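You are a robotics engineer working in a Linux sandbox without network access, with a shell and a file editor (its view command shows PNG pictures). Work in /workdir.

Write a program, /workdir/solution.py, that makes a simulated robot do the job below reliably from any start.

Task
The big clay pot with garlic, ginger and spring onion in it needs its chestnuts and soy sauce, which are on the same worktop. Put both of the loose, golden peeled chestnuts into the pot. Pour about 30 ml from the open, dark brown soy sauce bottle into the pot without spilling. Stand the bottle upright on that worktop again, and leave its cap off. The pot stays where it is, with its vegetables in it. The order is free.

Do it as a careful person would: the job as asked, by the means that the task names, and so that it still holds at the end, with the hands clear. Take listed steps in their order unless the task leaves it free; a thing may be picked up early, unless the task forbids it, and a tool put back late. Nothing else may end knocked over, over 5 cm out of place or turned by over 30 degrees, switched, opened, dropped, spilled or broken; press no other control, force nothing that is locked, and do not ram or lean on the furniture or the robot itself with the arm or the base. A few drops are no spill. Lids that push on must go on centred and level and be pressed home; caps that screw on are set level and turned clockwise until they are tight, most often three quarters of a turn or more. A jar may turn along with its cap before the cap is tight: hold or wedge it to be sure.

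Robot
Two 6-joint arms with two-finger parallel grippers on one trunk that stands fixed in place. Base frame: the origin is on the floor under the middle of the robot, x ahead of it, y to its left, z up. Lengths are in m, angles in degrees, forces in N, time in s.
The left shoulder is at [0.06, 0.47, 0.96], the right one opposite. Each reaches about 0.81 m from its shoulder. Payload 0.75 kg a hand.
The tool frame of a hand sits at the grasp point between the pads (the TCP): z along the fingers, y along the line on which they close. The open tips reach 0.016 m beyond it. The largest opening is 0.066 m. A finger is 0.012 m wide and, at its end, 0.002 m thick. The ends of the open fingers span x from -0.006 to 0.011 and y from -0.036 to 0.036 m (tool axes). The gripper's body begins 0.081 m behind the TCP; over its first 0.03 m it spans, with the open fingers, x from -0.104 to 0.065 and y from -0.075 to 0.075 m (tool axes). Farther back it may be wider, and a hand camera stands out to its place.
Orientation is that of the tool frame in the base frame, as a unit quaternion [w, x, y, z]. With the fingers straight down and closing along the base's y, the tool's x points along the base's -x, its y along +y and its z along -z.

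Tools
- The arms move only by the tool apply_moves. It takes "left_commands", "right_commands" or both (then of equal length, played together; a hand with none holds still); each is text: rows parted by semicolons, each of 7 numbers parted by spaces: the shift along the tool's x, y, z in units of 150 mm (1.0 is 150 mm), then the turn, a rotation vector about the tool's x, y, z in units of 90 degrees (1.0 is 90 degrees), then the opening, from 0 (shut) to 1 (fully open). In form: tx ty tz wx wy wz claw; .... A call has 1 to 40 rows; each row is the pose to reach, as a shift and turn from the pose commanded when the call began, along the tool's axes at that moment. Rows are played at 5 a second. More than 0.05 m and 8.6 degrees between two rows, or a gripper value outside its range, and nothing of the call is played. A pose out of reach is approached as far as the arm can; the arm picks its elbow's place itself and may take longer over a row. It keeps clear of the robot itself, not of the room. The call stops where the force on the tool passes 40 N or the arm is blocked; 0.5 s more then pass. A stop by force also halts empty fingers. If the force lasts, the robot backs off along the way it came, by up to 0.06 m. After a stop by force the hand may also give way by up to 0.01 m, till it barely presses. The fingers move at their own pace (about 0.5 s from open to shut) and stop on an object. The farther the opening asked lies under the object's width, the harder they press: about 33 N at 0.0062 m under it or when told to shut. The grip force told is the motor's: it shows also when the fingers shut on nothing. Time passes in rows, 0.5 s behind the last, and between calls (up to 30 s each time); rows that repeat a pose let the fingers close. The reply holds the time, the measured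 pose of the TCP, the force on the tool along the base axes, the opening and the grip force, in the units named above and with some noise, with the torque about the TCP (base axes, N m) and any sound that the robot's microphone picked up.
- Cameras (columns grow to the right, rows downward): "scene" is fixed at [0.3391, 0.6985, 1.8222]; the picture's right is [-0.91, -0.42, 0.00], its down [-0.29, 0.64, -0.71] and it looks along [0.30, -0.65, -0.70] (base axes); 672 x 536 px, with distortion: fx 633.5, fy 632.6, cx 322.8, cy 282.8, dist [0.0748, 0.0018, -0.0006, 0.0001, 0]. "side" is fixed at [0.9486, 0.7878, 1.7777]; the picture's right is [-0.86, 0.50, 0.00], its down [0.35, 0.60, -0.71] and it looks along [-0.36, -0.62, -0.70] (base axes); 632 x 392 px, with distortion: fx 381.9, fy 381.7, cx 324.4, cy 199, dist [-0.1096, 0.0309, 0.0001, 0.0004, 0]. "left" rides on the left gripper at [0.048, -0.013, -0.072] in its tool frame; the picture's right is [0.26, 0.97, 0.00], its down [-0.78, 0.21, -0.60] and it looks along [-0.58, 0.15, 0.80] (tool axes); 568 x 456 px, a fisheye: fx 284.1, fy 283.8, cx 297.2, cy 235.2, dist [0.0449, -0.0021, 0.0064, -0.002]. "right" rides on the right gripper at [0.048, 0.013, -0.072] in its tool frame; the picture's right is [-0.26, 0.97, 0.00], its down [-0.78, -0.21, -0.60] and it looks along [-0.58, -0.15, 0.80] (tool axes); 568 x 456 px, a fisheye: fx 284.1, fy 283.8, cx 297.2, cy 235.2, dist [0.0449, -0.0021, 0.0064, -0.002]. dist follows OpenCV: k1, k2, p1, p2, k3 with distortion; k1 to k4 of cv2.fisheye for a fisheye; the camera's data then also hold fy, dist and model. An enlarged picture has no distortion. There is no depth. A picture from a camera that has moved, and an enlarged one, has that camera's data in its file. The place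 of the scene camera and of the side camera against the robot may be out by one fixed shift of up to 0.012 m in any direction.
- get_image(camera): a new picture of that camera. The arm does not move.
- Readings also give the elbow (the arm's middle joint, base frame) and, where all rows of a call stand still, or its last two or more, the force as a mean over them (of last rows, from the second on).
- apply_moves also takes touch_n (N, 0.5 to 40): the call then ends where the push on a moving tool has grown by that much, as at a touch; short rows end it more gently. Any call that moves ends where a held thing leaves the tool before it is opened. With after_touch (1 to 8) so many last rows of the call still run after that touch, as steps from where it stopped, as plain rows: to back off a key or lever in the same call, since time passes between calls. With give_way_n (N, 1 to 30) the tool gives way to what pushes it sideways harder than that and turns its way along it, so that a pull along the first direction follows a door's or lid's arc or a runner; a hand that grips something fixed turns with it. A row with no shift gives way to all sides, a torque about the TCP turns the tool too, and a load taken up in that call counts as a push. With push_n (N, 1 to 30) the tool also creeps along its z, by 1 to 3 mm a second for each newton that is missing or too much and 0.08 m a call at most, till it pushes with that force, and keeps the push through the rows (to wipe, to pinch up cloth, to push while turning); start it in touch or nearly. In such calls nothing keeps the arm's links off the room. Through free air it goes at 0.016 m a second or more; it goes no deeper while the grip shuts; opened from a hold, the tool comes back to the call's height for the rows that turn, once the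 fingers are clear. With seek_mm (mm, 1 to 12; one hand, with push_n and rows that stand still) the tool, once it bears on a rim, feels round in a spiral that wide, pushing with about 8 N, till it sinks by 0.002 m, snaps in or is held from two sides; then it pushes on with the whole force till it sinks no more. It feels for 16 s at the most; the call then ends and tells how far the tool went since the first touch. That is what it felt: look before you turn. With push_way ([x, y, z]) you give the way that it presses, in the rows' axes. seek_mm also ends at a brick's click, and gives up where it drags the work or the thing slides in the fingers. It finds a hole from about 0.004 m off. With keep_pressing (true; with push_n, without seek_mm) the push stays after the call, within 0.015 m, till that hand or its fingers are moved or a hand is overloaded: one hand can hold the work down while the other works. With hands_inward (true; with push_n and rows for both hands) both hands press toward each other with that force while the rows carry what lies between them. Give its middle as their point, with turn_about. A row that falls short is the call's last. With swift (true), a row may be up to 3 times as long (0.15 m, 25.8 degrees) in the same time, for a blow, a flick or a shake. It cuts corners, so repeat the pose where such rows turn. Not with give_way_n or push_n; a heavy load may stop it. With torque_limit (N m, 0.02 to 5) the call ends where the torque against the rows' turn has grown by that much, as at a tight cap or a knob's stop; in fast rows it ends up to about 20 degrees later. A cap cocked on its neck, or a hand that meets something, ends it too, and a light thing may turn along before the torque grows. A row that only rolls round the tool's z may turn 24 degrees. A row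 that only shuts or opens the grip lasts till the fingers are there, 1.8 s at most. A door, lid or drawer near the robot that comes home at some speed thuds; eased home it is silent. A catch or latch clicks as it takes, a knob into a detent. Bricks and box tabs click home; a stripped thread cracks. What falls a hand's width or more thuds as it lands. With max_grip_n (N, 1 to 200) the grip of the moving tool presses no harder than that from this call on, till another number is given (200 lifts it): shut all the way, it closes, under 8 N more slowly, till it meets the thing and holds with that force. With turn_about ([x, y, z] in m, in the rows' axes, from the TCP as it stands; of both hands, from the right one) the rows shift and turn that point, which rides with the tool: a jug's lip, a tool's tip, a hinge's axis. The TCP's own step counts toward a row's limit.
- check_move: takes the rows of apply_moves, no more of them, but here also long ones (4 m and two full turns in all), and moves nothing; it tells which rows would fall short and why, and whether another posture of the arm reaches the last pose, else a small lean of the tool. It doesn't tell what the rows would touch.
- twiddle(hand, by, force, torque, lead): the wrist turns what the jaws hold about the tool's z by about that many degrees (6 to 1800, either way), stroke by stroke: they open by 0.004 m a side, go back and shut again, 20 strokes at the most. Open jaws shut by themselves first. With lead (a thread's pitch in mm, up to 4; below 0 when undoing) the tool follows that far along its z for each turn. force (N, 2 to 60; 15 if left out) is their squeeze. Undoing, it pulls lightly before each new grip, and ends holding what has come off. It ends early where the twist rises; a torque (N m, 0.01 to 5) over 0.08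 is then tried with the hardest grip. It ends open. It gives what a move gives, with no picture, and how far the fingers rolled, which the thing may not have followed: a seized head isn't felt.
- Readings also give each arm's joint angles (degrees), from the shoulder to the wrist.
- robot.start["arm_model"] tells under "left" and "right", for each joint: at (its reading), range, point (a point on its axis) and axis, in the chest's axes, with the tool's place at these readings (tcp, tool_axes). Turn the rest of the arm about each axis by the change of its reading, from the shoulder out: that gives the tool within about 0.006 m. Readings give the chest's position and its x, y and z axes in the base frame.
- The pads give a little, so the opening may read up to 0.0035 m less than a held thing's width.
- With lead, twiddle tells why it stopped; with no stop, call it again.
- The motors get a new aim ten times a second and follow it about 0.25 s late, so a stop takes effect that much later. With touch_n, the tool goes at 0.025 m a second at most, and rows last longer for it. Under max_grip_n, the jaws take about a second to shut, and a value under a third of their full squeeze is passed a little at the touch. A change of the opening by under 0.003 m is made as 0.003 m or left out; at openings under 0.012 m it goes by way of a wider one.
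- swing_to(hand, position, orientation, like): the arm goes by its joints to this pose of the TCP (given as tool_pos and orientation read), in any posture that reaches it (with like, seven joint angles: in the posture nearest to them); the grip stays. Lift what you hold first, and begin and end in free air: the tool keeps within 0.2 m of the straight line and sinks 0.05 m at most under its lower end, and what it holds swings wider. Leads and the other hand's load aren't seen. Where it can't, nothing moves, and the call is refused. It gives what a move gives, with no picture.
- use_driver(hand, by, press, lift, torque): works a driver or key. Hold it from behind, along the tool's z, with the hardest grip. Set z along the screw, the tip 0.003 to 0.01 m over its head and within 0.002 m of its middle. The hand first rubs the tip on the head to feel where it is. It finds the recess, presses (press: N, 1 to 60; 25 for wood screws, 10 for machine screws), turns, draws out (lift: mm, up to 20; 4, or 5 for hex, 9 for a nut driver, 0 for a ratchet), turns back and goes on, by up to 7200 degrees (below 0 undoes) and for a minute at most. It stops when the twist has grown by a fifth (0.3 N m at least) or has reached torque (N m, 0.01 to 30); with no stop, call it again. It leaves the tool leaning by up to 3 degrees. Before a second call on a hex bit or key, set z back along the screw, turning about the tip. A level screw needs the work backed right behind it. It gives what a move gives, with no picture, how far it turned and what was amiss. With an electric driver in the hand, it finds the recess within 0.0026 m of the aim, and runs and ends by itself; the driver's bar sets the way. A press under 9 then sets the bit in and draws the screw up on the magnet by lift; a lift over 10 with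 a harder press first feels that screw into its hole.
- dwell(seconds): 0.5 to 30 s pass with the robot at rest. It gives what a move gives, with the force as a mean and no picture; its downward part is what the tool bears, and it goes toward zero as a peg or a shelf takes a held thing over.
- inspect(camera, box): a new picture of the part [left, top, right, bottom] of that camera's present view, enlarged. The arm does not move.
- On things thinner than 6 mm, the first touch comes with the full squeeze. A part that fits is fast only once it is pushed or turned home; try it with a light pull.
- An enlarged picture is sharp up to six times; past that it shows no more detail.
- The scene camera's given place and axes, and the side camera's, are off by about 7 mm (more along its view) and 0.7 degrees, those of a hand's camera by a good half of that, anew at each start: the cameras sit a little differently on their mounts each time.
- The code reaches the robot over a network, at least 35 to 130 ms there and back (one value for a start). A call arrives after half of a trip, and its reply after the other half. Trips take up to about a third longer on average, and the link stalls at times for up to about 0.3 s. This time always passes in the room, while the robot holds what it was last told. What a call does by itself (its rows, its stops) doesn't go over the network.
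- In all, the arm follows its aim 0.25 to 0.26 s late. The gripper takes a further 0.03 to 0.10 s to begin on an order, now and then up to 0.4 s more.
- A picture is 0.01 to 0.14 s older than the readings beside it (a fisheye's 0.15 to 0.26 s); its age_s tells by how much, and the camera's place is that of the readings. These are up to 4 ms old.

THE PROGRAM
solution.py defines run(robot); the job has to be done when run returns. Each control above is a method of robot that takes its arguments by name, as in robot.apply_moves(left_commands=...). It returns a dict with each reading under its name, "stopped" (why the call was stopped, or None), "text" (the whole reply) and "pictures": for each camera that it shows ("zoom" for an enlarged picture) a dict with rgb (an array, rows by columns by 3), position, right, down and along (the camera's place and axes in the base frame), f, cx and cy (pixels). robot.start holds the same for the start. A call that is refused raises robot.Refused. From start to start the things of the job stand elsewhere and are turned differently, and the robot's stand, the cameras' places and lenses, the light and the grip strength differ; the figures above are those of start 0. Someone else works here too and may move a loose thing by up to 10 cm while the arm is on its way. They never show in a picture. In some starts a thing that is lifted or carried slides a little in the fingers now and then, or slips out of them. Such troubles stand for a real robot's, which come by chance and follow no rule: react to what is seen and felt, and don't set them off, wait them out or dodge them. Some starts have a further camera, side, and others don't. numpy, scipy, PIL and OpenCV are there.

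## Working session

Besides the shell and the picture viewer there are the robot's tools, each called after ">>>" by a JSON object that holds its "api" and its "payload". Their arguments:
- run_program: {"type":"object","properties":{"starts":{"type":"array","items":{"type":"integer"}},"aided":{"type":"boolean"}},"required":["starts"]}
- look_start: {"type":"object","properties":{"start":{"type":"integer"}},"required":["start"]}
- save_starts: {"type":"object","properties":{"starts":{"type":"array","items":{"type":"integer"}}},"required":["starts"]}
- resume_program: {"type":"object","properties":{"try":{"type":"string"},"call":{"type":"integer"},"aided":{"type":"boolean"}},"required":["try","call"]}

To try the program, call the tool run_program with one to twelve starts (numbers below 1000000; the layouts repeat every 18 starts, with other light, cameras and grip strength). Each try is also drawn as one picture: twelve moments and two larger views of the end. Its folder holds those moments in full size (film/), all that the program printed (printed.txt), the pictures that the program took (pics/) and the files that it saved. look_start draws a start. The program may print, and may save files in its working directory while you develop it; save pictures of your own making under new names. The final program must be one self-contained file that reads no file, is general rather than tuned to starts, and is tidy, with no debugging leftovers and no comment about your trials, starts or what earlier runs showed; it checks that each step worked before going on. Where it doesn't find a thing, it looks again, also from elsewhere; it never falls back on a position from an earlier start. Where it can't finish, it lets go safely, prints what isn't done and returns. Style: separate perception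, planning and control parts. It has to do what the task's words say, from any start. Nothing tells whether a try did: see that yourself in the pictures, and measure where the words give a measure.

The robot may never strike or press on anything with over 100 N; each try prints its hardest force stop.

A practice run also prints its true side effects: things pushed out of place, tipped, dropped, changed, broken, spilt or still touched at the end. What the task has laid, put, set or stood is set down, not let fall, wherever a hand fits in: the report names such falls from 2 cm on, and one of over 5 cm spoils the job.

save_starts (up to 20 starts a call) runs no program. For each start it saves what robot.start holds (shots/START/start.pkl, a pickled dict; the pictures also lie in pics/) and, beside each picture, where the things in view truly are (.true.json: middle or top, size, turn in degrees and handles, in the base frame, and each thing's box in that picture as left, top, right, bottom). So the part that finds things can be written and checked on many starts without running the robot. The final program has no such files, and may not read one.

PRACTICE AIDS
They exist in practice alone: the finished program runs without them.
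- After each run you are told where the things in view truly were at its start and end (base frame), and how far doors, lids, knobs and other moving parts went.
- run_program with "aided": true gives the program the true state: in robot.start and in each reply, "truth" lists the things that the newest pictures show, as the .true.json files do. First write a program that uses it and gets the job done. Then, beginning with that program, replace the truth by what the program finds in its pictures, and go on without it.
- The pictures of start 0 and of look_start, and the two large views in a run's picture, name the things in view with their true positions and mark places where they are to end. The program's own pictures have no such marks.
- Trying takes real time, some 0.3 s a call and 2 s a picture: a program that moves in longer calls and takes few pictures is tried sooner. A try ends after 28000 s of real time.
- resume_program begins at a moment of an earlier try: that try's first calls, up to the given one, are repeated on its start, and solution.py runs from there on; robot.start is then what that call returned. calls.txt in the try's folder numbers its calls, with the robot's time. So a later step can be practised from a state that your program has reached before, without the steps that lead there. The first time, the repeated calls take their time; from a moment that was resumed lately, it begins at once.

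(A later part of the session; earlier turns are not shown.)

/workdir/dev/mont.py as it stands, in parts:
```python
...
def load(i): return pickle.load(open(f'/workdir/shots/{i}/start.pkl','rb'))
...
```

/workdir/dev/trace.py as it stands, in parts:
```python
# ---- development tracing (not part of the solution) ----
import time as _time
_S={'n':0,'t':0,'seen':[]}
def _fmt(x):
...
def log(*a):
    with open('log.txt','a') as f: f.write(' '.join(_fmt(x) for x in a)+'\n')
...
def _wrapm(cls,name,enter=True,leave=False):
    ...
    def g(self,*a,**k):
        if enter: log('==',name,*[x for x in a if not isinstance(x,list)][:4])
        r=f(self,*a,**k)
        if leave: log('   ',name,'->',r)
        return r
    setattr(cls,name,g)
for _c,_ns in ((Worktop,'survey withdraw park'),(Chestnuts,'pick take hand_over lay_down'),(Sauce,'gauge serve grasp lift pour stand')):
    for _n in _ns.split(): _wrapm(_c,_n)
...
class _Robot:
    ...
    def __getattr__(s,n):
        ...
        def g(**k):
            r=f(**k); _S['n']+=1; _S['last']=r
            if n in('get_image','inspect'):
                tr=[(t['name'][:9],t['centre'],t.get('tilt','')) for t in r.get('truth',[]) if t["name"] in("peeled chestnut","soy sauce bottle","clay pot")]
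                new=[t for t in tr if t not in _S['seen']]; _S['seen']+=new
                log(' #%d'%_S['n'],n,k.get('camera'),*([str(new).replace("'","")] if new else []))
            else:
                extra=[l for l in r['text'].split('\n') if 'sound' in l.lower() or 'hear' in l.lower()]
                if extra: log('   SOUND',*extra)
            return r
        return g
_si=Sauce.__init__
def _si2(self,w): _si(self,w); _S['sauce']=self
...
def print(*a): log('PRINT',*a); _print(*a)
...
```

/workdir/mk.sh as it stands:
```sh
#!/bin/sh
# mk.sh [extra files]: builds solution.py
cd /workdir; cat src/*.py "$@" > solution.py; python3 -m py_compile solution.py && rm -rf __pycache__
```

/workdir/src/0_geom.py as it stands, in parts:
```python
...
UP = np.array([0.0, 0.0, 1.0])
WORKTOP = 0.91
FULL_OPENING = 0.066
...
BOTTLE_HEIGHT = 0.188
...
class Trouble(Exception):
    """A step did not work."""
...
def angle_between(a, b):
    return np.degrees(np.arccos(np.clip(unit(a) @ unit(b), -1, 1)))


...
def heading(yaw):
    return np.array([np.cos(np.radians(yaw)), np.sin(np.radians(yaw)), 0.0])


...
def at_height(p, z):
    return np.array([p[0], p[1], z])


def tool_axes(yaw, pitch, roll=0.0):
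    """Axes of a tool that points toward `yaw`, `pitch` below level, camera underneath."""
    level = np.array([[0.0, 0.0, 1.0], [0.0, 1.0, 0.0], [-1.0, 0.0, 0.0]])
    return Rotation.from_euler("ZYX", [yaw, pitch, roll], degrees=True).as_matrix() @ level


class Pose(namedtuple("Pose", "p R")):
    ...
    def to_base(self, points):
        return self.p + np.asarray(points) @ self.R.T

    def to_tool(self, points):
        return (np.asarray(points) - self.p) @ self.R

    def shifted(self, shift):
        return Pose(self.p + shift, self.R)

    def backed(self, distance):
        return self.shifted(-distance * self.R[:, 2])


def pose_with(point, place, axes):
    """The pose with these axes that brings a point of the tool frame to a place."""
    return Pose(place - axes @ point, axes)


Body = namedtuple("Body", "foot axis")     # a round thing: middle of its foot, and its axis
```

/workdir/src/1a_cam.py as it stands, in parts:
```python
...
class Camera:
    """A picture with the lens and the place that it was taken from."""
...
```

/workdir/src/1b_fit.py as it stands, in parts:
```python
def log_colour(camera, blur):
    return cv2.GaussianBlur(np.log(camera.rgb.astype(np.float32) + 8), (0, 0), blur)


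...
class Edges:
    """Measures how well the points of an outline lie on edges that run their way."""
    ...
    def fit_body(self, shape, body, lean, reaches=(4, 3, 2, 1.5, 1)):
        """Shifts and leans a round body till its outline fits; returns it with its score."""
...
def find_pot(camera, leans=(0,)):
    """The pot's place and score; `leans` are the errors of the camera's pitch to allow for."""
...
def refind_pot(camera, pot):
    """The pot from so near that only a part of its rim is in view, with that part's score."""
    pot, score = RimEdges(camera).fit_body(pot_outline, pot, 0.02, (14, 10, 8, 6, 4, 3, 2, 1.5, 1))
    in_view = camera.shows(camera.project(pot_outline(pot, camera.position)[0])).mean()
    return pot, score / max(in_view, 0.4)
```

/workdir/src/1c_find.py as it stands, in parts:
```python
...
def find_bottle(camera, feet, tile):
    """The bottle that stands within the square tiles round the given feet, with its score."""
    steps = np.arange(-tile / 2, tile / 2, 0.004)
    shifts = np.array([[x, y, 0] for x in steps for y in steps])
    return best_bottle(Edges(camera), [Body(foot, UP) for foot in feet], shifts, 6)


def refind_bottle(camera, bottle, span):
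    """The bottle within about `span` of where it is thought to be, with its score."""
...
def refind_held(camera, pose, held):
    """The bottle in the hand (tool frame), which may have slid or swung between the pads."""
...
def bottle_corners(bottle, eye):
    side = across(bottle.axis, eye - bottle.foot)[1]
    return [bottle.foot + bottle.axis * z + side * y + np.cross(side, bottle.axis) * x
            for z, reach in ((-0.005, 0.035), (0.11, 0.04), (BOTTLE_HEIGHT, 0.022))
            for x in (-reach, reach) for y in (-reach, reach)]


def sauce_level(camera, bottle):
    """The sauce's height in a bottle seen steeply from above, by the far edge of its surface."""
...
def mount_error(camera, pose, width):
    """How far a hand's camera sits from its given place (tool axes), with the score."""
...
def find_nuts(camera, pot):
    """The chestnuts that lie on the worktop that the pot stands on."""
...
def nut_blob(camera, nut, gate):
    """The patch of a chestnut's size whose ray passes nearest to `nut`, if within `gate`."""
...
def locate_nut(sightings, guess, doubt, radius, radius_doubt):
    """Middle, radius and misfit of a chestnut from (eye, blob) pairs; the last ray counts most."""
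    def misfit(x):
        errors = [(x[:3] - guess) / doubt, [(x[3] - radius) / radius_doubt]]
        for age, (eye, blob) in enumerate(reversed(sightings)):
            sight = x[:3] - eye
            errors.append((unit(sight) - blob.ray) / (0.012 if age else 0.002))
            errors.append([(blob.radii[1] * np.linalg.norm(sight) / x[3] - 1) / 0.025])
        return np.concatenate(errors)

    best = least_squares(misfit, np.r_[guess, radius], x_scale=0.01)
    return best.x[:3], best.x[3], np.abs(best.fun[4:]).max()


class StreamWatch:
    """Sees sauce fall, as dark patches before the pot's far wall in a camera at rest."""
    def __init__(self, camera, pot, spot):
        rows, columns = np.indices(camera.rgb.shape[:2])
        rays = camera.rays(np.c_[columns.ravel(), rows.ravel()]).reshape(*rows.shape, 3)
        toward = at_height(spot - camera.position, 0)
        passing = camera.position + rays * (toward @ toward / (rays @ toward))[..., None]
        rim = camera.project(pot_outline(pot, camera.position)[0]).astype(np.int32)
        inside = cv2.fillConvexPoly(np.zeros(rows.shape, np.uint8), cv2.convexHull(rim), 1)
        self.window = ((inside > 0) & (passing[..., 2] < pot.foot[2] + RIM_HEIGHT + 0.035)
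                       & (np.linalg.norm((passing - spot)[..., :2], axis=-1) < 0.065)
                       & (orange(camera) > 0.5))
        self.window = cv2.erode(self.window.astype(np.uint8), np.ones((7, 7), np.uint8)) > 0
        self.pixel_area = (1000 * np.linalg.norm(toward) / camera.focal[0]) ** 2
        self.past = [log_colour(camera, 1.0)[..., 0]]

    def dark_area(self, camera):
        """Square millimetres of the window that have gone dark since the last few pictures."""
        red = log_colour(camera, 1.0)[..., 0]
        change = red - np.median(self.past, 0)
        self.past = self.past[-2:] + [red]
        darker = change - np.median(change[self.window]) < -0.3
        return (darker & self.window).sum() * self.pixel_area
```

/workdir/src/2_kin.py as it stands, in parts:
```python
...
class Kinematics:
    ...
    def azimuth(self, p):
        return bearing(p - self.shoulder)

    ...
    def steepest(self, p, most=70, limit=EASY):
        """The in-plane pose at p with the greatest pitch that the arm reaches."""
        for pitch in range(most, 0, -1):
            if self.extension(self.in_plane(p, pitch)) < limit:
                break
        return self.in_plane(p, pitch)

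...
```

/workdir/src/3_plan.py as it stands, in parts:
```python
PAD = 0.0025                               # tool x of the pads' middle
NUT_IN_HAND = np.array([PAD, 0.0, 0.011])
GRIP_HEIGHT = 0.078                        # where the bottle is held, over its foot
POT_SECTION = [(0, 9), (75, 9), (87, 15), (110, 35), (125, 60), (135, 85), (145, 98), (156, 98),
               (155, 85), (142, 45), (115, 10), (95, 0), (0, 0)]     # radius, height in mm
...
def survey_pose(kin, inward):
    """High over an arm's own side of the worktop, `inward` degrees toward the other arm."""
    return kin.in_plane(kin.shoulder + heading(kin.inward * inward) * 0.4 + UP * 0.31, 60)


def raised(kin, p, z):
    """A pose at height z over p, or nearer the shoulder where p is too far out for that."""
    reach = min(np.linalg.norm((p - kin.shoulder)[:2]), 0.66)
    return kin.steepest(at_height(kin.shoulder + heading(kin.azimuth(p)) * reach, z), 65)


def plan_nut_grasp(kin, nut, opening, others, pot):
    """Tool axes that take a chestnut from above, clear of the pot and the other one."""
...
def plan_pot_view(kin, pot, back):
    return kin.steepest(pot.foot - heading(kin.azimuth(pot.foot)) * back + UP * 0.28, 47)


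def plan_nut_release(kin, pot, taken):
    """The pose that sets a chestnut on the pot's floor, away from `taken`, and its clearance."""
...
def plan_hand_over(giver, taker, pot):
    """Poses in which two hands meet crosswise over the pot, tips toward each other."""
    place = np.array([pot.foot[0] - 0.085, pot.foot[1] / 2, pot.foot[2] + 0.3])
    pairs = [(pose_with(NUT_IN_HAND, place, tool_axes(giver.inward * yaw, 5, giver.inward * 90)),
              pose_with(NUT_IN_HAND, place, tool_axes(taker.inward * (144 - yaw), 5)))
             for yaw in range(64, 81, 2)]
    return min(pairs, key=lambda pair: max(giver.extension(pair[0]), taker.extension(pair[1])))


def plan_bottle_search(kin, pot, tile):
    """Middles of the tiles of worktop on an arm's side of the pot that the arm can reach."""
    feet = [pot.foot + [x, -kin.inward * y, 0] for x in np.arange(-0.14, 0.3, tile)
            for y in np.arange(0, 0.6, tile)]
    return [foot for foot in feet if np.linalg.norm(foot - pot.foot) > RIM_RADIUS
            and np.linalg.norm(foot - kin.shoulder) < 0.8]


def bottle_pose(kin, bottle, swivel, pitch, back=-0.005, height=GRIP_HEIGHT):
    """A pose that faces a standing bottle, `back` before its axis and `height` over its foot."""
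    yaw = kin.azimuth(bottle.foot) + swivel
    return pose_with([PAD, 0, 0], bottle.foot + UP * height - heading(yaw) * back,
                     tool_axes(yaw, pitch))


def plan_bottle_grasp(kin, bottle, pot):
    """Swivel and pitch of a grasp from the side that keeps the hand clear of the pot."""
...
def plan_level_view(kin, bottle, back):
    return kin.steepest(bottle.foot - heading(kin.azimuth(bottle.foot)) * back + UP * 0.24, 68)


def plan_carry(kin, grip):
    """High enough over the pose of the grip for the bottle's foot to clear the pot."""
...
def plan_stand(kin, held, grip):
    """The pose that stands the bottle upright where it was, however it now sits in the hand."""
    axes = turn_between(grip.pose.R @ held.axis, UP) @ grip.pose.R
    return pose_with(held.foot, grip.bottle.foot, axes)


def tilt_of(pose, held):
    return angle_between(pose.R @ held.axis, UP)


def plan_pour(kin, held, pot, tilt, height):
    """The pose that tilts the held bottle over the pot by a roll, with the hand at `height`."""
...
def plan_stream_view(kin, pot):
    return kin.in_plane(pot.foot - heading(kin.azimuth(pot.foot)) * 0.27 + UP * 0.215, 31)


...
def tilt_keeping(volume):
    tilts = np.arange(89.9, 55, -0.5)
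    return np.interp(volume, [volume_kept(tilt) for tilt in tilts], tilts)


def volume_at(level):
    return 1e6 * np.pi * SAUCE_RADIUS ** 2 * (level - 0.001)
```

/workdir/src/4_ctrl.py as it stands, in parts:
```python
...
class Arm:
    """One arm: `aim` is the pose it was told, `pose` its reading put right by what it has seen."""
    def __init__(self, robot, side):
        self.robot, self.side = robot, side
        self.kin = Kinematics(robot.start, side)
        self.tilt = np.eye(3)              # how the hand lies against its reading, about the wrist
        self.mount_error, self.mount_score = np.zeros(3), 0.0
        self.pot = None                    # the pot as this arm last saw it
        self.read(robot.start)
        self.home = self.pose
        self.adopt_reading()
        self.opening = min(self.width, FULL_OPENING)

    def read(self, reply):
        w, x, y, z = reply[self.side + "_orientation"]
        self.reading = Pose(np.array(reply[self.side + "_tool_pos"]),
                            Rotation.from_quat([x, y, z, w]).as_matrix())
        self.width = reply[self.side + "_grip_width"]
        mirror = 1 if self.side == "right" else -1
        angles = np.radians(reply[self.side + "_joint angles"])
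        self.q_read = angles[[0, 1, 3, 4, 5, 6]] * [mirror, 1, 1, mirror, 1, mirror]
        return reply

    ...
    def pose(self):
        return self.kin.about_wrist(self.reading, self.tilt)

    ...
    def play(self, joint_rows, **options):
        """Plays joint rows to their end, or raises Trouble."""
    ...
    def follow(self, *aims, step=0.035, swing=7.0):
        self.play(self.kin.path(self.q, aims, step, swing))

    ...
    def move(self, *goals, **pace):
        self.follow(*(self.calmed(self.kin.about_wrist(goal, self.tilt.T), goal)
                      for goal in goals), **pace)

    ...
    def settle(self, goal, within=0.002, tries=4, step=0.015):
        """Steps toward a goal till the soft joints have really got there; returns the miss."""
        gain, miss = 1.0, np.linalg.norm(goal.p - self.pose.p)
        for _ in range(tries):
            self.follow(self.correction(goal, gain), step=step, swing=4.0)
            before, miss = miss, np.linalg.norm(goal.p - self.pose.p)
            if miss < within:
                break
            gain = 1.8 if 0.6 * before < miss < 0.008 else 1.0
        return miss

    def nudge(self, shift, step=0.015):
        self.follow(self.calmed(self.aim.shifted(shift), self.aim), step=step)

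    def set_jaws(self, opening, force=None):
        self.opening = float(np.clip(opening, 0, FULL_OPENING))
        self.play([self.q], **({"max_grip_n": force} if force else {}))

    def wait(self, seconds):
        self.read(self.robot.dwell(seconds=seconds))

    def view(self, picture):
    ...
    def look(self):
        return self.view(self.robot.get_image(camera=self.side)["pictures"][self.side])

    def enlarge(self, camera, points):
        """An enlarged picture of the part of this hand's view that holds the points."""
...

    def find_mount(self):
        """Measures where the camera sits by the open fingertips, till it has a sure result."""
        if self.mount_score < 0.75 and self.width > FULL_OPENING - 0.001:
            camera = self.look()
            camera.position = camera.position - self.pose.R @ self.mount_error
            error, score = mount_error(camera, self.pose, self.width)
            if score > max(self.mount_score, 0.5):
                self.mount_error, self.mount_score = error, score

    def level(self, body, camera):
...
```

View /workdir/dev/v.png

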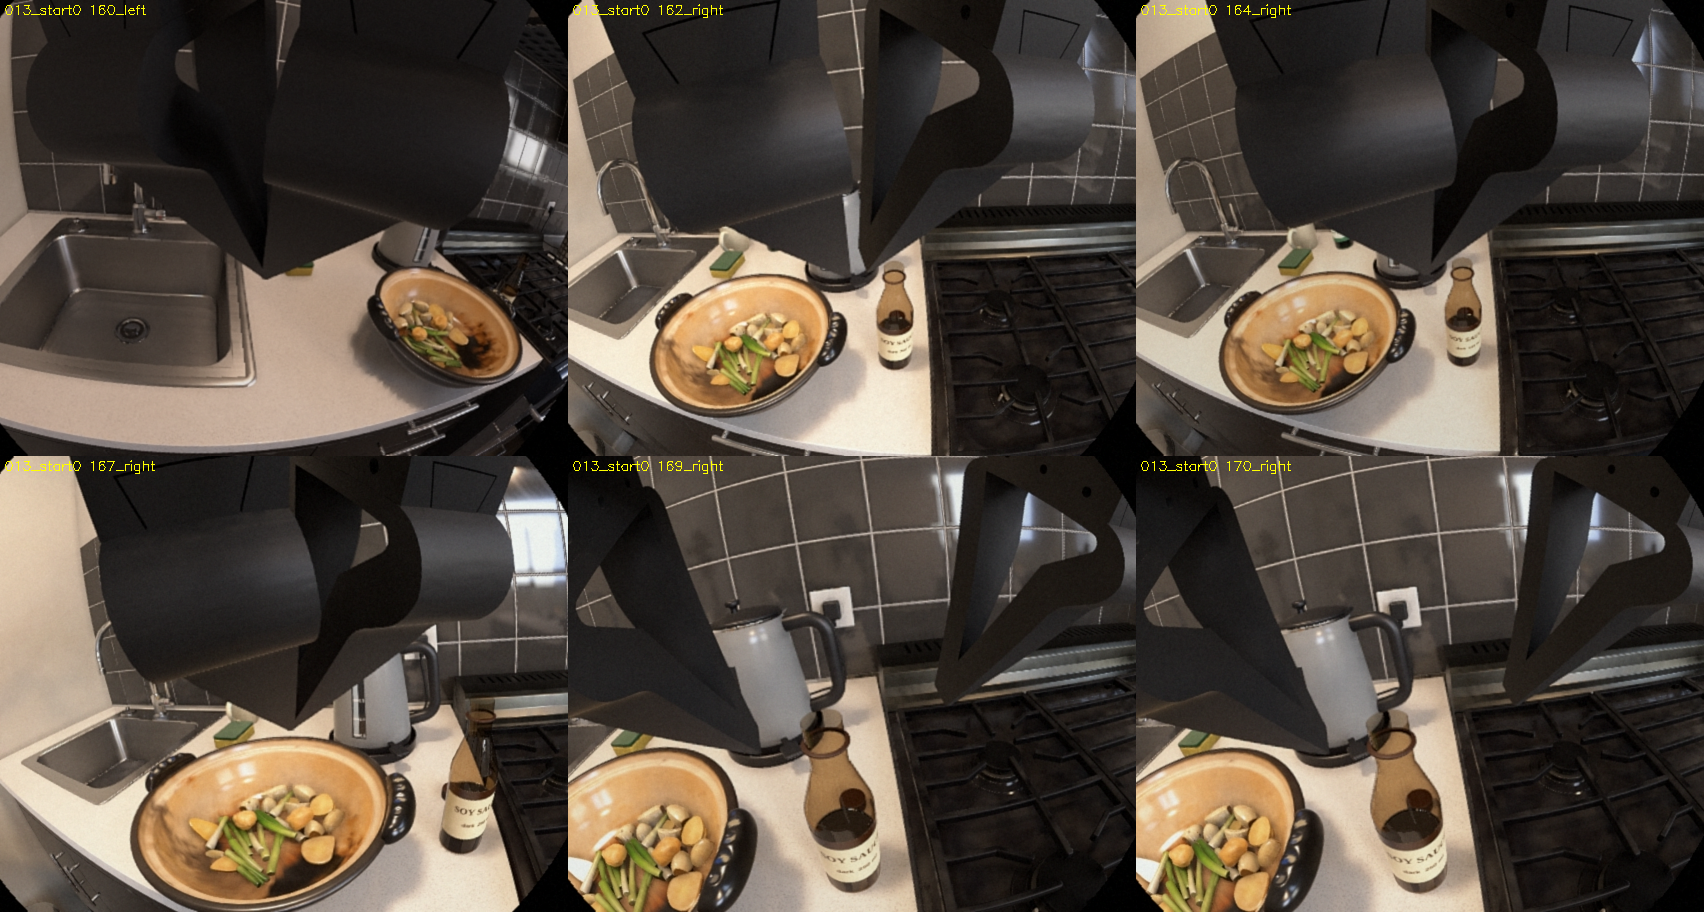

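```bash
cd /workdir && cp -r src dev/src_013 && python3 - <<'EOF'
import re
def sub(f,a,b):
    s=open(f).read(); assert s.count(a)==1,(f,a,s.count(a)); open(f,'w').write(s.replace(a,b))
f='src/1c_find.py'
sub(f,'''        self.past = [log_colour(camera, 1.0)[..., 0]]

    def dark_area(self, camera):
        """Square millimetres of the window that have gone dark since the last few pictures."""
        red = log_colour(camera, 1.0)[..., 0]
        change = red - np.median(self.past, 0)
        self.past = self.past[-2:] + [red]
        darker = change - np.median(change[self.window]) < -0.3
        return (darker & self.window).sum() * self.pixel_area
''','''        self.past = [log_colour(camera, 1.2)[..., 0]]

    def dark_area(self, camera):
        """Square millimetres of the window that are darker than anything near them just was."""
        red = log_colour(camera, 1.2)[..., 0]
        darkest = cv2.erode(np.min(self.past, 0), np.ones((5, 5), np.uint8))
        change = red - darkest - np.median((red - self.past[-1])[self.window])
        self.past = [self.past[-1], red]
        return ((change < -0.1) & self.window).sum() * self.pixel_area
''')
f='src/3_plan.py'
sub(f,'''NUT_IN_HAND = np.array([PAD, 0.0, 0.011])
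''','''NUT_IN_HAND = np.array([PAD, 0.0, 0.011])
NUT_HANDED = np.array([PAD, 0.0, 0.006])   # from another hand it is taken a little deeper
''')
sub(f,"pose_with(NUT_IN_HAND, place, tool_axes(taker.inward","pose_with(NUT_HANDED, place, tool_axes(taker.inward")
f='src/4_ctrl.py'
sub(f,'''        self.pot = None                    # the pot as this arm last saw it
''','''        self.pot = None                    # the pot as this arm last saw it
        self.refuge = None                 # a pose in which it can let go of what it holds
''')
sub(f,'''    def read(self, reply):
        w, x''','''    def read(self, reply):
        self.time = reply["t"]
        w, x''')
sub(f,'''        gain, miss = 1.0, np.linalg.norm(goal.p - self.pose.p)
        for _ in range(tries):
''','''        gain, miss = 1.0, np.linalg.norm(goal.p - self.pose.p)
        for _ in range(tries):
''')
sub(f,'''    def wait(self, seconds):
        self.read(self.robot.dwell(seconds=seconds))
''','''    def roll(self, angle):
        """Turns the last joint alone, and rests a moment."""
        self.play([self.q + np.r_[np.zeros(5), np.radians(angle)]] * 3)

    def wait(self, seconds):
        self.read(self.robot.dwell(seconds=seconds))
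''')
sub(f,'''    def find_mount(self):
        """Measures where the camera sits by the open fingertips, till it has a sure result."""
        if self.mount_score < 0.75 and self.width > FULL_OPENING - 0.001:
            camera = self.look()
            camera.position = camera.position - self.pose.R @ self.mount_error
            error, score = mount_error(camera, self.pose, self.width)
            if score > max(self.mount_score, 0.5):
                self.mount_error, self.mount_score = error, score
''','''    def look_and_calibrate(self):
        """A picture; till that is sure, it also measures the camera's place by the open fingertips."""
        camera = self.look()
        if self.mount_score < 0.75 and self.width > FULL_OPENING - 0.001:
            camera.position = camera.position - self.pose.R @ self.mount_error
            error, score = mount_error(camera, self.pose, self.width)
            if score > max(self.mount_score, 0.5):
                self.mount_error, self.mount_score = error, score
            camera.position = camera.position + self.pose.R @ self.mount_error
        return camera
''')
EOF
cat > src/5_job.py <<'EOF'
# ======================================================================================
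# The job
# ======================================================================================

NUTS, NUT_OPENING, NUT_FORCE = 2, 0.056, 14
DOSE, DOSE_SLACK = 30.0, 5.0
SURVEYS = (22, 8, 34)
LEANS = (-6, -3, 0, 3, 6)

Grip = namedtuple("Grip", "bottle pose aim swivel pitch")     # how the standing bottle was taken


def require(condition, complaint):
    if not condition:
        raise Trouble(complaint)


class Worktop:
    """What both parts of the job share: the arms, the pot and the ways to look and to withdraw."""

    def __init__(self, robot):
        self.troubles = (Trouble, robot.Refused)
        self.arms = [Arm(robot, "left"), Arm(robot, "right")]
        fixed = [find_pot(Camera(picture)) for name, picture in robot.start["pictures"].items()
                 if name in ("scene", "side")]
        pot, score = max(fixed, key=lambda item: item[1])
        for arm in self.arms:
            arm.pot = Body(pot.foot, UP) if score > 0.6 else None

    def other(self, arm):
        return self.arms[arm is self.arms[0]]

    def attempt(self, step, *arguments, times=3):
        """Runs a step till it goes through; False if it never does."""
        for _ in range(times):
            try:
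                step(*arguments)
                return True
            except self.troubles as trouble:
                print(trouble)
        return False

    @staticmethod
    def see_pot(arm, camera):
        """Levels an arm and its picture by the pot's rim; False where the rim isn't clear."""
        pot, score = find_pot(camera, LEANS)
        if score < 0.5 or angle_between(pot.axis, UP) > 11:
            return False
        arm.pot = arm.level(pot, camera)
        return True

    @staticmethod
    def see_pot_near(arm):
        camera = arm.look()
        pot, score = refind_pot(camera, arm.pot)
        if score > 0.38:
            arm.pot = arm.level(pot, camera)

    def survey(self, arm, inward):
        """A picture of an arm's side of the worktop, or None where the pot is still unknown."""
        arm.opening = FULL_OPENING if arm.mount_score == 0 else 0
        arm.move(survey_pose(arm.kin, inward))
        if arm.opening:
            arm.look_and_calibrate()
            arm.set_jaws(0)
        camera = arm.look()
        return camera if self.see_pot(arm, camera) or arm.pot else None

    def face_pot(self, arm):
        """Looks at the pot from straight before it, for its place as this hand will meet it."""
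        for back in (0.2, 0.25, 0.16):
            arm.move(plan_pot_view(arm.kin, arm.pot, back))
            if self.see_pot(arm, arm.look()):
                return
        raise Trouble("the pot's rim is not clear to see")

    def withdraw(self, arm):
        """Takes a hand up, out of the way of everything on the worktop."""
        if arm.pose.p[2] < WORKTOP + 0.17:
            self.attempt(lambda: arm.move(raised(arm.kin, arm.pose.p, WORKTOP + 0.23), step=0.02))

    def let_go(self, arm):
        """The last resort: takes what a hand still holds down to where it can rest, and opens."""
        arm.move(raised(arm.kin, arm.refuge.p, WORKTOP + 0.23))
        arm.settle(arm.refuge.shifted(UP * 0.04), 0.006, 2)
        arm.settle(arm.refuge, 0.004, 3, step=0.008)
        arm.set_jaws(arm.width + 0.016)
        arm.move(arm.refuge.backed(0.06), step=0.015)

    def park(self):
        for arm in self.arms:
            self.withdraw(arm)
            if arm.opening == 0 and arm.width > 0.01 and arm.refuge:
                self.attempt(self.let_go, arm)
                self.withdraw(arm)
            if arm.opening > 0 or arm.width < 0.01:
                self.attempt(arm.move, arm.home)


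class Chestnuts:
    """Takes the loose chestnuts one by one and lays them on the floor of the pot."""

    def __init__(self, worktop):
        self.worktop = worktop
        self.spots = []                    # where those in the pot lie, from its middle
        self.radius = None                 # of the one in hand

    def do(self):
        """Returns what is left undone."""
        arms = self.worktop.arms
        for _ in range(5 * NUTS):
            try:
                holder = next((arm for arm in arms if self.holds(arm)), None)
                if holder is None:
                    found = self.search(SURVEYS if len(self.spots) < NUTS else SURVEYS[:1])
                    if found is None:
                        break
                    holder = self.pick(*found)
                self.deliver(holder)
            except self.worktop.troubles as trouble:
                print("chestnut:", trouble)
                for arm in arms:
                    self.worktop.withdraw(arm)
        for arm in filter(self.holds, arms):
            self.worktop.attempt(self.worktop.let_go, arm)
            self.worktop.withdraw(arm)
        missing = NUTS - len(self.spots)
        return ["%d chestnut(s) not laid in the pot" % missing] if missing > 0 else []

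    @staticmethod
    def holds(arm):
        return arm.opening == 0 and 0.016 < arm.width < 0.044

    def search(self, surveys):
        for inward in surveys:
            for arm in self.worktop.arms:
                camera = self.worktop.survey(arm, inward)
                nuts = find_nuts(camera, arm.pot) if camera else []
                for nut in sorted(nuts, key=lambda p: np.linalg.norm(p - arm.kin.shoulder)):
                    if self.grasp_axes(arm, nut, nuts) is not None:
                        return arm, nut, nuts
        return None

    @staticmethod
    def grasp_axes(arm, nut, nuts):
        others = [other for other in nuts if other is not nut]
        return plan_nut_grasp(arm.kin, nut, NUT_OPENING, others, arm.pot)

    def pick(self, arm, nut, nuts):
        arm.opening = FULL_OPENING
        for _ in range(3):
            axes = self.grasp_axes(arm, nut, nuts)
            require(axes is not None, "no free way to it")
            arm.move(pose_with(NUT_IN_HAND, nut, axes).backed(0.12))
            nuts, expected = find_nuts(arm.look_and_calibrate(), arm.pot), nut
            require(nuts, "it is gone from its place")
            nut = min(nuts, key=lambda p: np.linalg.norm(p - expected))
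            if np.linalg.norm(nut - expected) < 0.025:
                break
        arm.opening = NUT_OPENING
        self.radius = self.take(arm, nut, axes, NUT_IN_HAND, (0.11, 0.06, 0.03), 0.015, (0.017, 0.003))
        arm.refuge = arm.pose
        arm.move(arm.pose.backed(0.04), raised(arm.kin, nut, nut[2] + 0.2), step=0.025)
        require(self.holds(arm), "it slipped in the lift")
        return arm

    def take(self, arm, nut, axes, seat, stages, doubt, size, giver=None):
        """Closes in on a chestnut along the tool, aiming anew at each stage, and grips it.

        `seat` is its place in the hand and `size` its radius with the doubt about that.  In
        a giver's hand it creeps along with that hand.  Returns its radius as it was seen.
        """
        guess, sightings, gate = nut, [], 2 * doubt
        anchor = giver.pose.p if giver else None
        creep = np.zeros(3)
        for back in (*stages, 0, 0, 0):
            goal = pose_with(seat, nut + creep, axes).backed(back)
            arm.settle(goal, *((0.004, 2) if back > 0.04 else (0.0025, 3)))
            if giver:
                giver.read(arm.reply)
                require(self.holds(giver), "it slipped from the giving hand")
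                creep = giver.pose.p - anchor
            camera = arm.look()
            blob = nut_blob(camera, nut + creep, gate)
            require(blob, "it is not where the hand is going")
            sightings.append((camera.position - creep, blob))
            nut, radius = locate_nut(sightings, guess, doubt, *size)
            gate = 0.02
            miss = abs(arm.pose.to_tool(nut + creep) - seat)
            if back == 0 and (miss < [0.0035, 0.004, 0.005]).all():
                break
        arm.set_jaws(0, NUT_FORCE)
        require(self.holds(arm), "the fingers missed it")
        return radius

    def deliver(self, arm):
        other = self.worktop.other(arm)
        if other.pot is None or other.mount_score == 0:
            self.worktop.survey(other, SURVEYS[0])
        own, theirs = (plan_nut_release(a.kin, a.pot, self.spots)[2] for a in (arm, other))
        if self.holds(other) or own < 0.003 and theirs > own + 0.004:
            self.hand_over(arm, other)
            arm = other
        self.lay_down(arm)

    def hand_over(self, giver, taker):
        giving, taking = plan_hand_over(giver.kin, taker.kin, giver.pot)
        between = taker.pot.foot - giver.pot.foot
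        if not self.holds(taker):
            taker.opening = NUT_OPENING
            taker.move(taking.shifted(between).backed(0.14))
            giver.move(giving)
            giver.settle(giving, 0.008, 2)
            require(self.holds(giver), "it slipped on the way to the other hand")
            self.take(taker, giver.pose.to_base(NUT_IN_HAND) + between, taking.R, NUT_HANDED,
                      (0.13, 0.07, 0.035), 0.03, (self.radius, 0.0015), giver)
        taker.refuge = plan_nut_release(taker.kin, taker.pot, self.spots)[0]
        giver.set_jaws(giver.width + 0.018)
        giver.nudge(-0.07 * giver.aim.R[:, 2])
        giver.move(survey_pose(giver.kin, SURVEYS[0]))
        taker.read(giver.reply)
        require(self.holds(taker), "it slipped from the other hand")

    def lay_down(self, arm):
        self.worktop.face_pot(arm)
        goal = plan_nut_release(arm.kin, arm.pot, self.spots)[0]
        back = -0.04 * heading(arm.kin.azimuth(goal.p))
        over = arm.kin.steepest(at_height(goal.p + back, arm.pot.foot[2] + 0.15), 60, arm.kin.FAR)
        arm.move(over)
        arm.settle(over, 0.008, 1)
        self.worktop.see_pot_near(arm)
        goal, spot, _ = plan_nut_release(arm.kin, arm.pot, self.spots)
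        near = arm.kin.steepest(goal.p + UP * 0.04 + back / 4, 65, arm.kin.FAR)
        arm.settle(near, 0.004, 3)
        arm.settle(goal, 0.004, 2, step=0.008)
        require(self.holds(arm), "it slipped over the pot")
        require(arm.pose.p[2] < goal.p[2] + 0.02, "the hand does not get down to the pot's floor")
        arm.set_jaws(arm.width + 0.016)
        self.spots.append(spot)
        arm.move(near, over, plan_pot_view(arm.kin, arm.pot, 0.2), step=0.02)


class Sauce:
    """Pours by the tilt past the first drops, and measures the result on the standing bottle."""

    def __init__(self, worktop):
        self.worktop = worktop
        self.first_level, self.poured = None, 0.0
        self.held = None                   # the bottle in the tool frame

    def do(self):
        """Returns what is left undone."""
        arm = bottle = None
        for _ in range(8):
            try:
                if bottle is None:
                    arm, bottle = self.search()
                bottle, level = self.gauge(arm, bottle)
                self.first_level = self.first_level or level
                self.poured = volume_at(self.first_level) - volume_at(level)
                if self.poured > DOSE - DOSE_SLACK:
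                    print("about %.0f ml of sauce poured" % self.poured)
                    return []
                bottle = self.serve(arm, bottle, volume_at(level), DOSE - self.poured)
            except self.worktop.troubles as trouble:
                print("sauce:", trouble)
                bottle = None
                if arm and self.holds(arm):
                    return ["the bottle is not stood back in its place"]
                for hand in self.worktop.arms:
                    self.worktop.withdraw(hand)
        return ["only about %.0f ml of sauce poured" % self.poured]

    def search(self):
        for inward in SURVEYS:
            for arm in reversed(self.worktop.arms):
                camera = self.worktop.survey(arm, inward)
                if camera:
                    tiles = plan_bottle_search(arm.kin, arm.pot, 0.06)
                    bottle, score = find_bottle(camera, tiles, 0.06)
                    if score > 0.55:
                        self.worktop.face_pot(arm)
                        return arm, Body(bottle.foot, UP)
        raise Trouble("the bottle is not to be seen")

    @staticmethod
    def see(arm, bottle, span):
        camera = arm.look_and_calibrate()
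        found, score = refind_bottle(camera, bottle, span)
        require(score > 0.5 and angle_between(found.axis, UP) < 8,
                "the bottle is not where the hand is going")
        return arm.level(found, camera), camera

    def gauge(self, arm, bottle):
        """The standing bottle and the sauce's level in it, once two views agree on that."""
        arm.opening, levels = FULL_OPENING, []
        for back in (0.075, 0.06, 0.09, 0.045):
            arm.move(plan_level_view(arm.kin, bottle, back))
            bottle, camera = self.see(arm, bottle, 0.03)
            close = arm.enlarge(camera, bottle_corners(bottle, camera.position))
            fitted = Edges(close).fit_body(bottle_outline, bottle, 0.03, (8, 6, 4, 3, 2, 1.5, 1))[0]
            level = sauce_level(close, fitted)
            if level:
                agreeing = [other for other in levels if abs(other - level) < 0.001]
                if agreeing:
                    return bottle, np.mean(agreeing + [level])
                levels.append(level)
        require(levels, "the sauce's level is not clear to see")
        return bottle, np.median(levels)

    def serve(self, arm, bottle, volume, amount):
        """Takes the bottle, pours `amount` of the `volume` in it and stands it back."""
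        watcher = self.worktop.other(arm)
        watcher.opening = FULL_OPENING
        self.worktop.face_pot(watcher)
        watcher.move(plan_stream_view(watcher.kin, watcher.pot))
        self.worktop.see_pot_near(watcher)
        grip = self.grasp(arm, bottle)
        try:
            self.lift(arm, grip)
            self.pour(arm, watcher, volume, amount)
        finally:
            self.worktop.attempt(self.stand, arm, grip)
        require(not self.holds(arm), "the bottle is still in the hand")
        return grip.bottle

    def grasp(self, arm, bottle):
        plan = plan_bottle_grasp(arm.kin, bottle, arm.pot)
        require(plan, "no free way to the bottle")
        swivel, pitch = plan
        arm.move(bottle_pose(arm.kin, bottle, swivel, 45, 0.1, 0.14))
        bottle = self.see(arm, bottle, 0.03)[0]
        for back, span, within in ((0.085, 0.03, 0.004), (0.045, 0.012, 0.002), (-0.005, 0.006, 0.003)):
            arm.settle(bottle_pose(arm.kin, bottle, swivel, pitch, back), within, 3)
            bottle = self.see(arm, bottle, span)[0]
        arm.set_jaws(0, 200)
        arm.refuge = arm.pose
        self.held = Body(arm.pose.to_tool(bottle.foot) * [1, 0, 1], arm.pose.R.T @ UP)
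        return Grip(bottle, arm.pose, arm.aim, swivel, pitch)

    @staticmethod
    def holds(arm):
        return arm.opening == 0 and 0.044 < arm.width < 0.057

    def check_held(self, arm):
        require(self.holds(arm), "the bottle slipped from the fingers")
        held, score = refind_held(arm.look(), arm.pose, self.held)
        if score > 0.48:
            self.held = held

    def lift(self, arm, grip):
        require(self.holds(arm), "the fingers missed the bottle")
        arm.follow(grip.aim.shifted(UP * 0.06), step=0.012)
        require(self.holds(arm), "the bottle slipped in the lift")
        arm.settle(plan_carry(arm.kin, grip.pose), 0.012, 3)
        self.check_held(arm)

    def pour(self, arm, watcher, volume, amount):
        kin, pot = arm.kin, arm.pot
        expected = tilt_keeping(volume)
        arm.settle(plan_pour(kin, self.held, pot, 55, 0.22), 0.02, 1)
        self.check_held(arm)
        goal = plan_pour(kin, self.held, pot, expected - 10, 0.18)
        arm.settle(goal, 0.006, 3, step=0.01)
        self.check_held(arm)
        held = self.held
        spot = watcher.pot.foot + goal.to_base(held.foot + held.axis * BOTTLE_HEIGHT) - pot.foot
        wide = watcher.look()
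        box = [at_height(spot, watcher.pot.foot[2]) + [x, y, z]
               for x in (-0.06, 0.06) for y in (-0.06, 0.06) for z in (0.02, 0.19)]
        watch = StreamWatch(watcher.enlarge(wide, box), watcher.pot, spot)

        def tip(angle):
            arm.roll(-kin.inward * angle)
            return tilt_of(arm.pose, held)

        tilts = [tilt_of(arm.pose, held)]
        tilts.append(tip(expected - 5 - tilts[0]))
        while watch.dark_area(watcher.enlarge(wide, box)) < 5:
            require(tilts[-1] < expected + 8, "no sauce comes")
            tilts.append(tip(0.7 if tilts[-1] < expected - 2 else 0.35))
        tilt = max(tilts)
        dry = max([other for other in tilts if other < tilt - 0.12], default=tilt)
        end = max((dry + tilt) / 2, tilt - 0.5) + tilt_keeping(volume - amount) - expected
        for _ in range(7):
            tilt = tip(np.clip(end - tilt, -0.5, 1.0))
            if abs(end - tilt) < 0.15:
                break
        arm.wait(5.0)
        tip(-8)
        self.check_held(arm)

    def stand(self, arm, grip):
        """Brings the bottle back upright to where it stood, lets go and draws the hand off."""
        if self.holds(arm):
            if tilt_of(arm.pose, self.held) > 50:
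                arm.settle(plan_pour(arm.kin, self.held, arm.pot, 50, 0.23), 0.02, 1)
            if tilt_of(arm.pose, self.held) > 10:
                arm.settle(plan_carry(arm.kin, grip.pose), 0.02, 2)
            self.check_held(arm)
            down = plan_stand(arm.kin, self.held, grip)
            arm.settle(down.shifted(UP * 0.06), 0.01, 1)
            arm.settle(down.shifted(UP * 0.02), 0.004, 3, step=0.008)
            arm.settle(down.shifted(-UP * 0.004), 0.003, 3, step=0.005)
            require(arm.pose.p[2] < down.p[2] + 0.012, "the bottle does not get down to the worktop")
        if arm.opening == 0:
            arm.set_jaws(FULL_OPENING)
        if arm.pose.p[2] < grip.pose.p[2] + 0.08:
            arm.move(bottle_pose(arm.kin, grip.bottle, grip.swivel, grip.pitch, 0.085), step=0.015)
            arm.move(bottle_pose(arm.kin, grip.bottle, grip.swivel, 45, 0.1, 0.14))


def run(robot):
    worktop = Worktop(robot)
    undone = Chestnuts(worktop).do() + Sauce(worktop).do()
    worktop.park()
    print("Not done: " + "; ".join(undone) if undone else "Done.")
EOF
python3 - <<'EOF'
def sub(f,a,b):
    s=open(f).read(); assert s.count(a)==1,(f,a,s.count(a)); open(f,'w').write(s.replace(a,b))
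sub('/workdir/src/4_ctrl.py','''        self.time = reply["t"]
''','''        self.reply = reply
''')
sub('/workdir/src/1c_find.py','''    return best.x[:3], best.x[3], np.abs(best.fun[4:]).max()''','''    return best.x[:3], best.x[3]''')
sub('/workdir/src/1c_find.py','''"""Middle, radius and misfit of a chestnut''','''"""Middle and radius of a chestnut''')
f='/workdir/dev/trace.py'
sub(f,'''                extra=[l for l in r['text'].split('\\n') if 'sound' in l.lower() or 'hear' in l.lower()]
                if extra: log('   SOUND',*extra)
''','''                extra=[l for l in r['text'].split('\\n') if l.strip() and not _re.match(r'(t|left_[a-z_ ]+|right_[a-z_ ]+|chest [a-z]+): ',l)]
                extra=[l[:300] for l in extra if _S['text'].setdefault(_re.sub(r'[-0-9.]+','',l),[]).append(1) or len(_S['text'][_re.sub(r'[-0-9.]+','',l)])<7]
                if extra: log('   TEXT',*extra)
''')
sub(f,'''import time as _time
_S={''','''import time as _time, re as _re
_S={'text':{},'t0':_time.time(),''')
sub(f,'''        if enter: log('==',name,*[x for x in a if not isinstance(x,list)][:4])''','''        if enter: log('==',name,*[x for x in a if not isinstance(x,list)][:3],'wall %d'%(_time.time()-_S['t0']))''')
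sub(f,"'survey withdraw park'","'survey park let_go'")
EOF
grep -n "reply\b" src/*.py | head -20; python3 -c "
import pickle,glob
s=pickle.load(open(sorted(glob.glob('shots/*/start.pkl'))[0],'rb')); print(s.keys()); print(s['text'][:1500])"
```

```text
src/4_ctrl.py:20:    def read(self, reply):
src/4_ctrl.py:21:        self.reply = reply
src/4_ctrl.py:22:        w, x, y, z = reply[self.side + "_orientation"]
src/4_ctrl.py:23:        self.reading = Pose(np.array(reply[self.side + "_tool_pos"]),
src/4_ctrl.py:25:        self.width = reply[self.side + "_grip_width"]
src/4_ctrl.py:27:        angles = np.radians(reply[self.side + "_joint angles"])
src/4_ctrl.py:29:        return reply
src/4_ctrl.py:47:            reply = self.read(self.robot.apply_moves(**{self.side + "_commands": text}, **options))
src/4_ctrl.py:48:            if reply["stopped"]:
src/4_ctrl.py:50:                return reply["stopped"]
src/4_ctrl.py:124:        reply = self.robot.inspect(camera=self.side, box=camera.box(points))
src/4_ctrl.py:125:        return self.view(reply["pictures"]["zoom"])
src/5_job.py:180:                giver.read(arm.reply)
src/5_job.py:221:        taker.read(giver.reply)
dict_keys(['stopped', 'text', 't', 'left_tool_pos', 'left_orientation', 'left_contact_force', 'left_wrist_torque', 'left_grip_width', 'left_gripper_force', 'left_joint angles', 'left_elbow', 'right_tool_pos', 'right_orientation', 'right_contact_force', 'right_wrist_torque', 'right_grip_width', 'right_gripper_force', 'right_joint angles', 'right_elbow', 'chest position', 'chest axes', 'pictures', 'arm_model'])
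t: 0.0
left_tool_pos: [0.3003, 0.4702, 1.158]
left_orientation: [-0.003, 0.001, 1.0, 0.0]
left_contact_force: [-0.2, -0.1, -0.2]
left_wrist_torque: [0.03, -0.04, -0.04]
left_grip_width: 0.0659
left_gripper_force: 0.1
left_joint angles: [-0.1, -19.3, 0.0, 90.8, 0.0, 108.9, -0.2]
left_elbow: [0.017, 0.4698, 1.2632]
right_tool_pos: [0.3004, -0.4704, 1.1588]
right_orientation: [-0.003, 0.001, 1.0, -0.001]
right_contact_force: [0.0, -0.4, -0.8]
right_wrist_torque: [0.02, -0.01, 0.01]
right_grip_width: 0.0659
right_gripper_force: 0.0
right_joint angles: [0.0, -19.3, 0.0, 90.7, -0.1, 108.9, 0.0]
right_elbow: [0.017, -0.47, 1.2631]
chest position: [-0.0, -0.0001, 0.9601]
chest axes: [[1.0, 0.0, 0.0], [0.0, 1.0, 0.0], [0.0, 0.0, 1.0]]
```

```bash
cd /workdir && python3 - <<'EOF'
def sub(f,a,b):
    s=open(f).read(); assert s.count(a)==1,(f,a,s.count(a)); open(f,'w').write(s.replace(a,b))
f='src/5_job.py'
sub(f,'''        bottle = self.see(arm, bottle, 0.03)[0]
        for back, span, within in ((0.085, 0.03, 0.004), (0.045, 0.012, 0.002), (-0.005, 0.006, 0.003)):
            arm.settle(bottle_pose(arm.kin, bottle, swivel, pitch, back), within, 3)
            bottle = self.see(arm, bottle, span)[0]
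        arm.set_jaws(0, 200)
''','''        bottle = self.see(arm, bottle, 0.03)[0]
        try:
            for back, span, within, least in ((0.085, 0.03, 0.004, 0.5), (0.045, 0.012, 0.002, 0.5),
                                              (-0.005, 0.006, 0.003, 0.4)):
                arm.settle(bottle_pose(arm.kin, bottle, swivel, pitch, back), within, 3)
                bottle = self.see(arm, bottle, span, least)[0]
        except Trouble:
            self.draw_off(arm, bottle, swivel, pitch)
            raise
        arm.set_jaws(0, 200)
''')
sub(f,'''    @staticmethod
    def holds(arm):
        return arm.opening == 0 and 0.044''','''    @staticmethod
    def draw_off(arm, bottle, swivel, pitch):
        arm.move(bottle_pose(arm.kin, bottle, swivel, pitch, 0.085), step=0.015)
        arm.move(bottle_pose(arm.kin, bottle, swivel, 45, 0.1, 0.14))

    @staticmethod
    def holds(arm):
        return arm.opening == 0 and 0.044''')
sub(f,'''            arm.move(bottle_pose(arm.kin, grip.bottle, grip.swivel, grip.pitch, 0.085), step=0.015)
            arm.move(bottle_pose(arm.kin, grip.bottle, grip.swivel, 45, 0.1, 0.14))
''','''            self.draw_off(arm, grip.bottle, grip.swivel, grip.pitch)
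''')
sub(f,'''    def see(arm, bottle, span):''','''    def see(arm, bottle, span, least=0.5):''')
sub(f,'''require(score > 0.5 and angle_between(found.axis, UP) < 8,''','''require(score > least and angle_between(found.axis, UP) < 8,''')
EOF
./mk.sh dev/trace.py; python3 -m pyflakes solution.py 2>/dev/null | head
```

```text
(no output)
```

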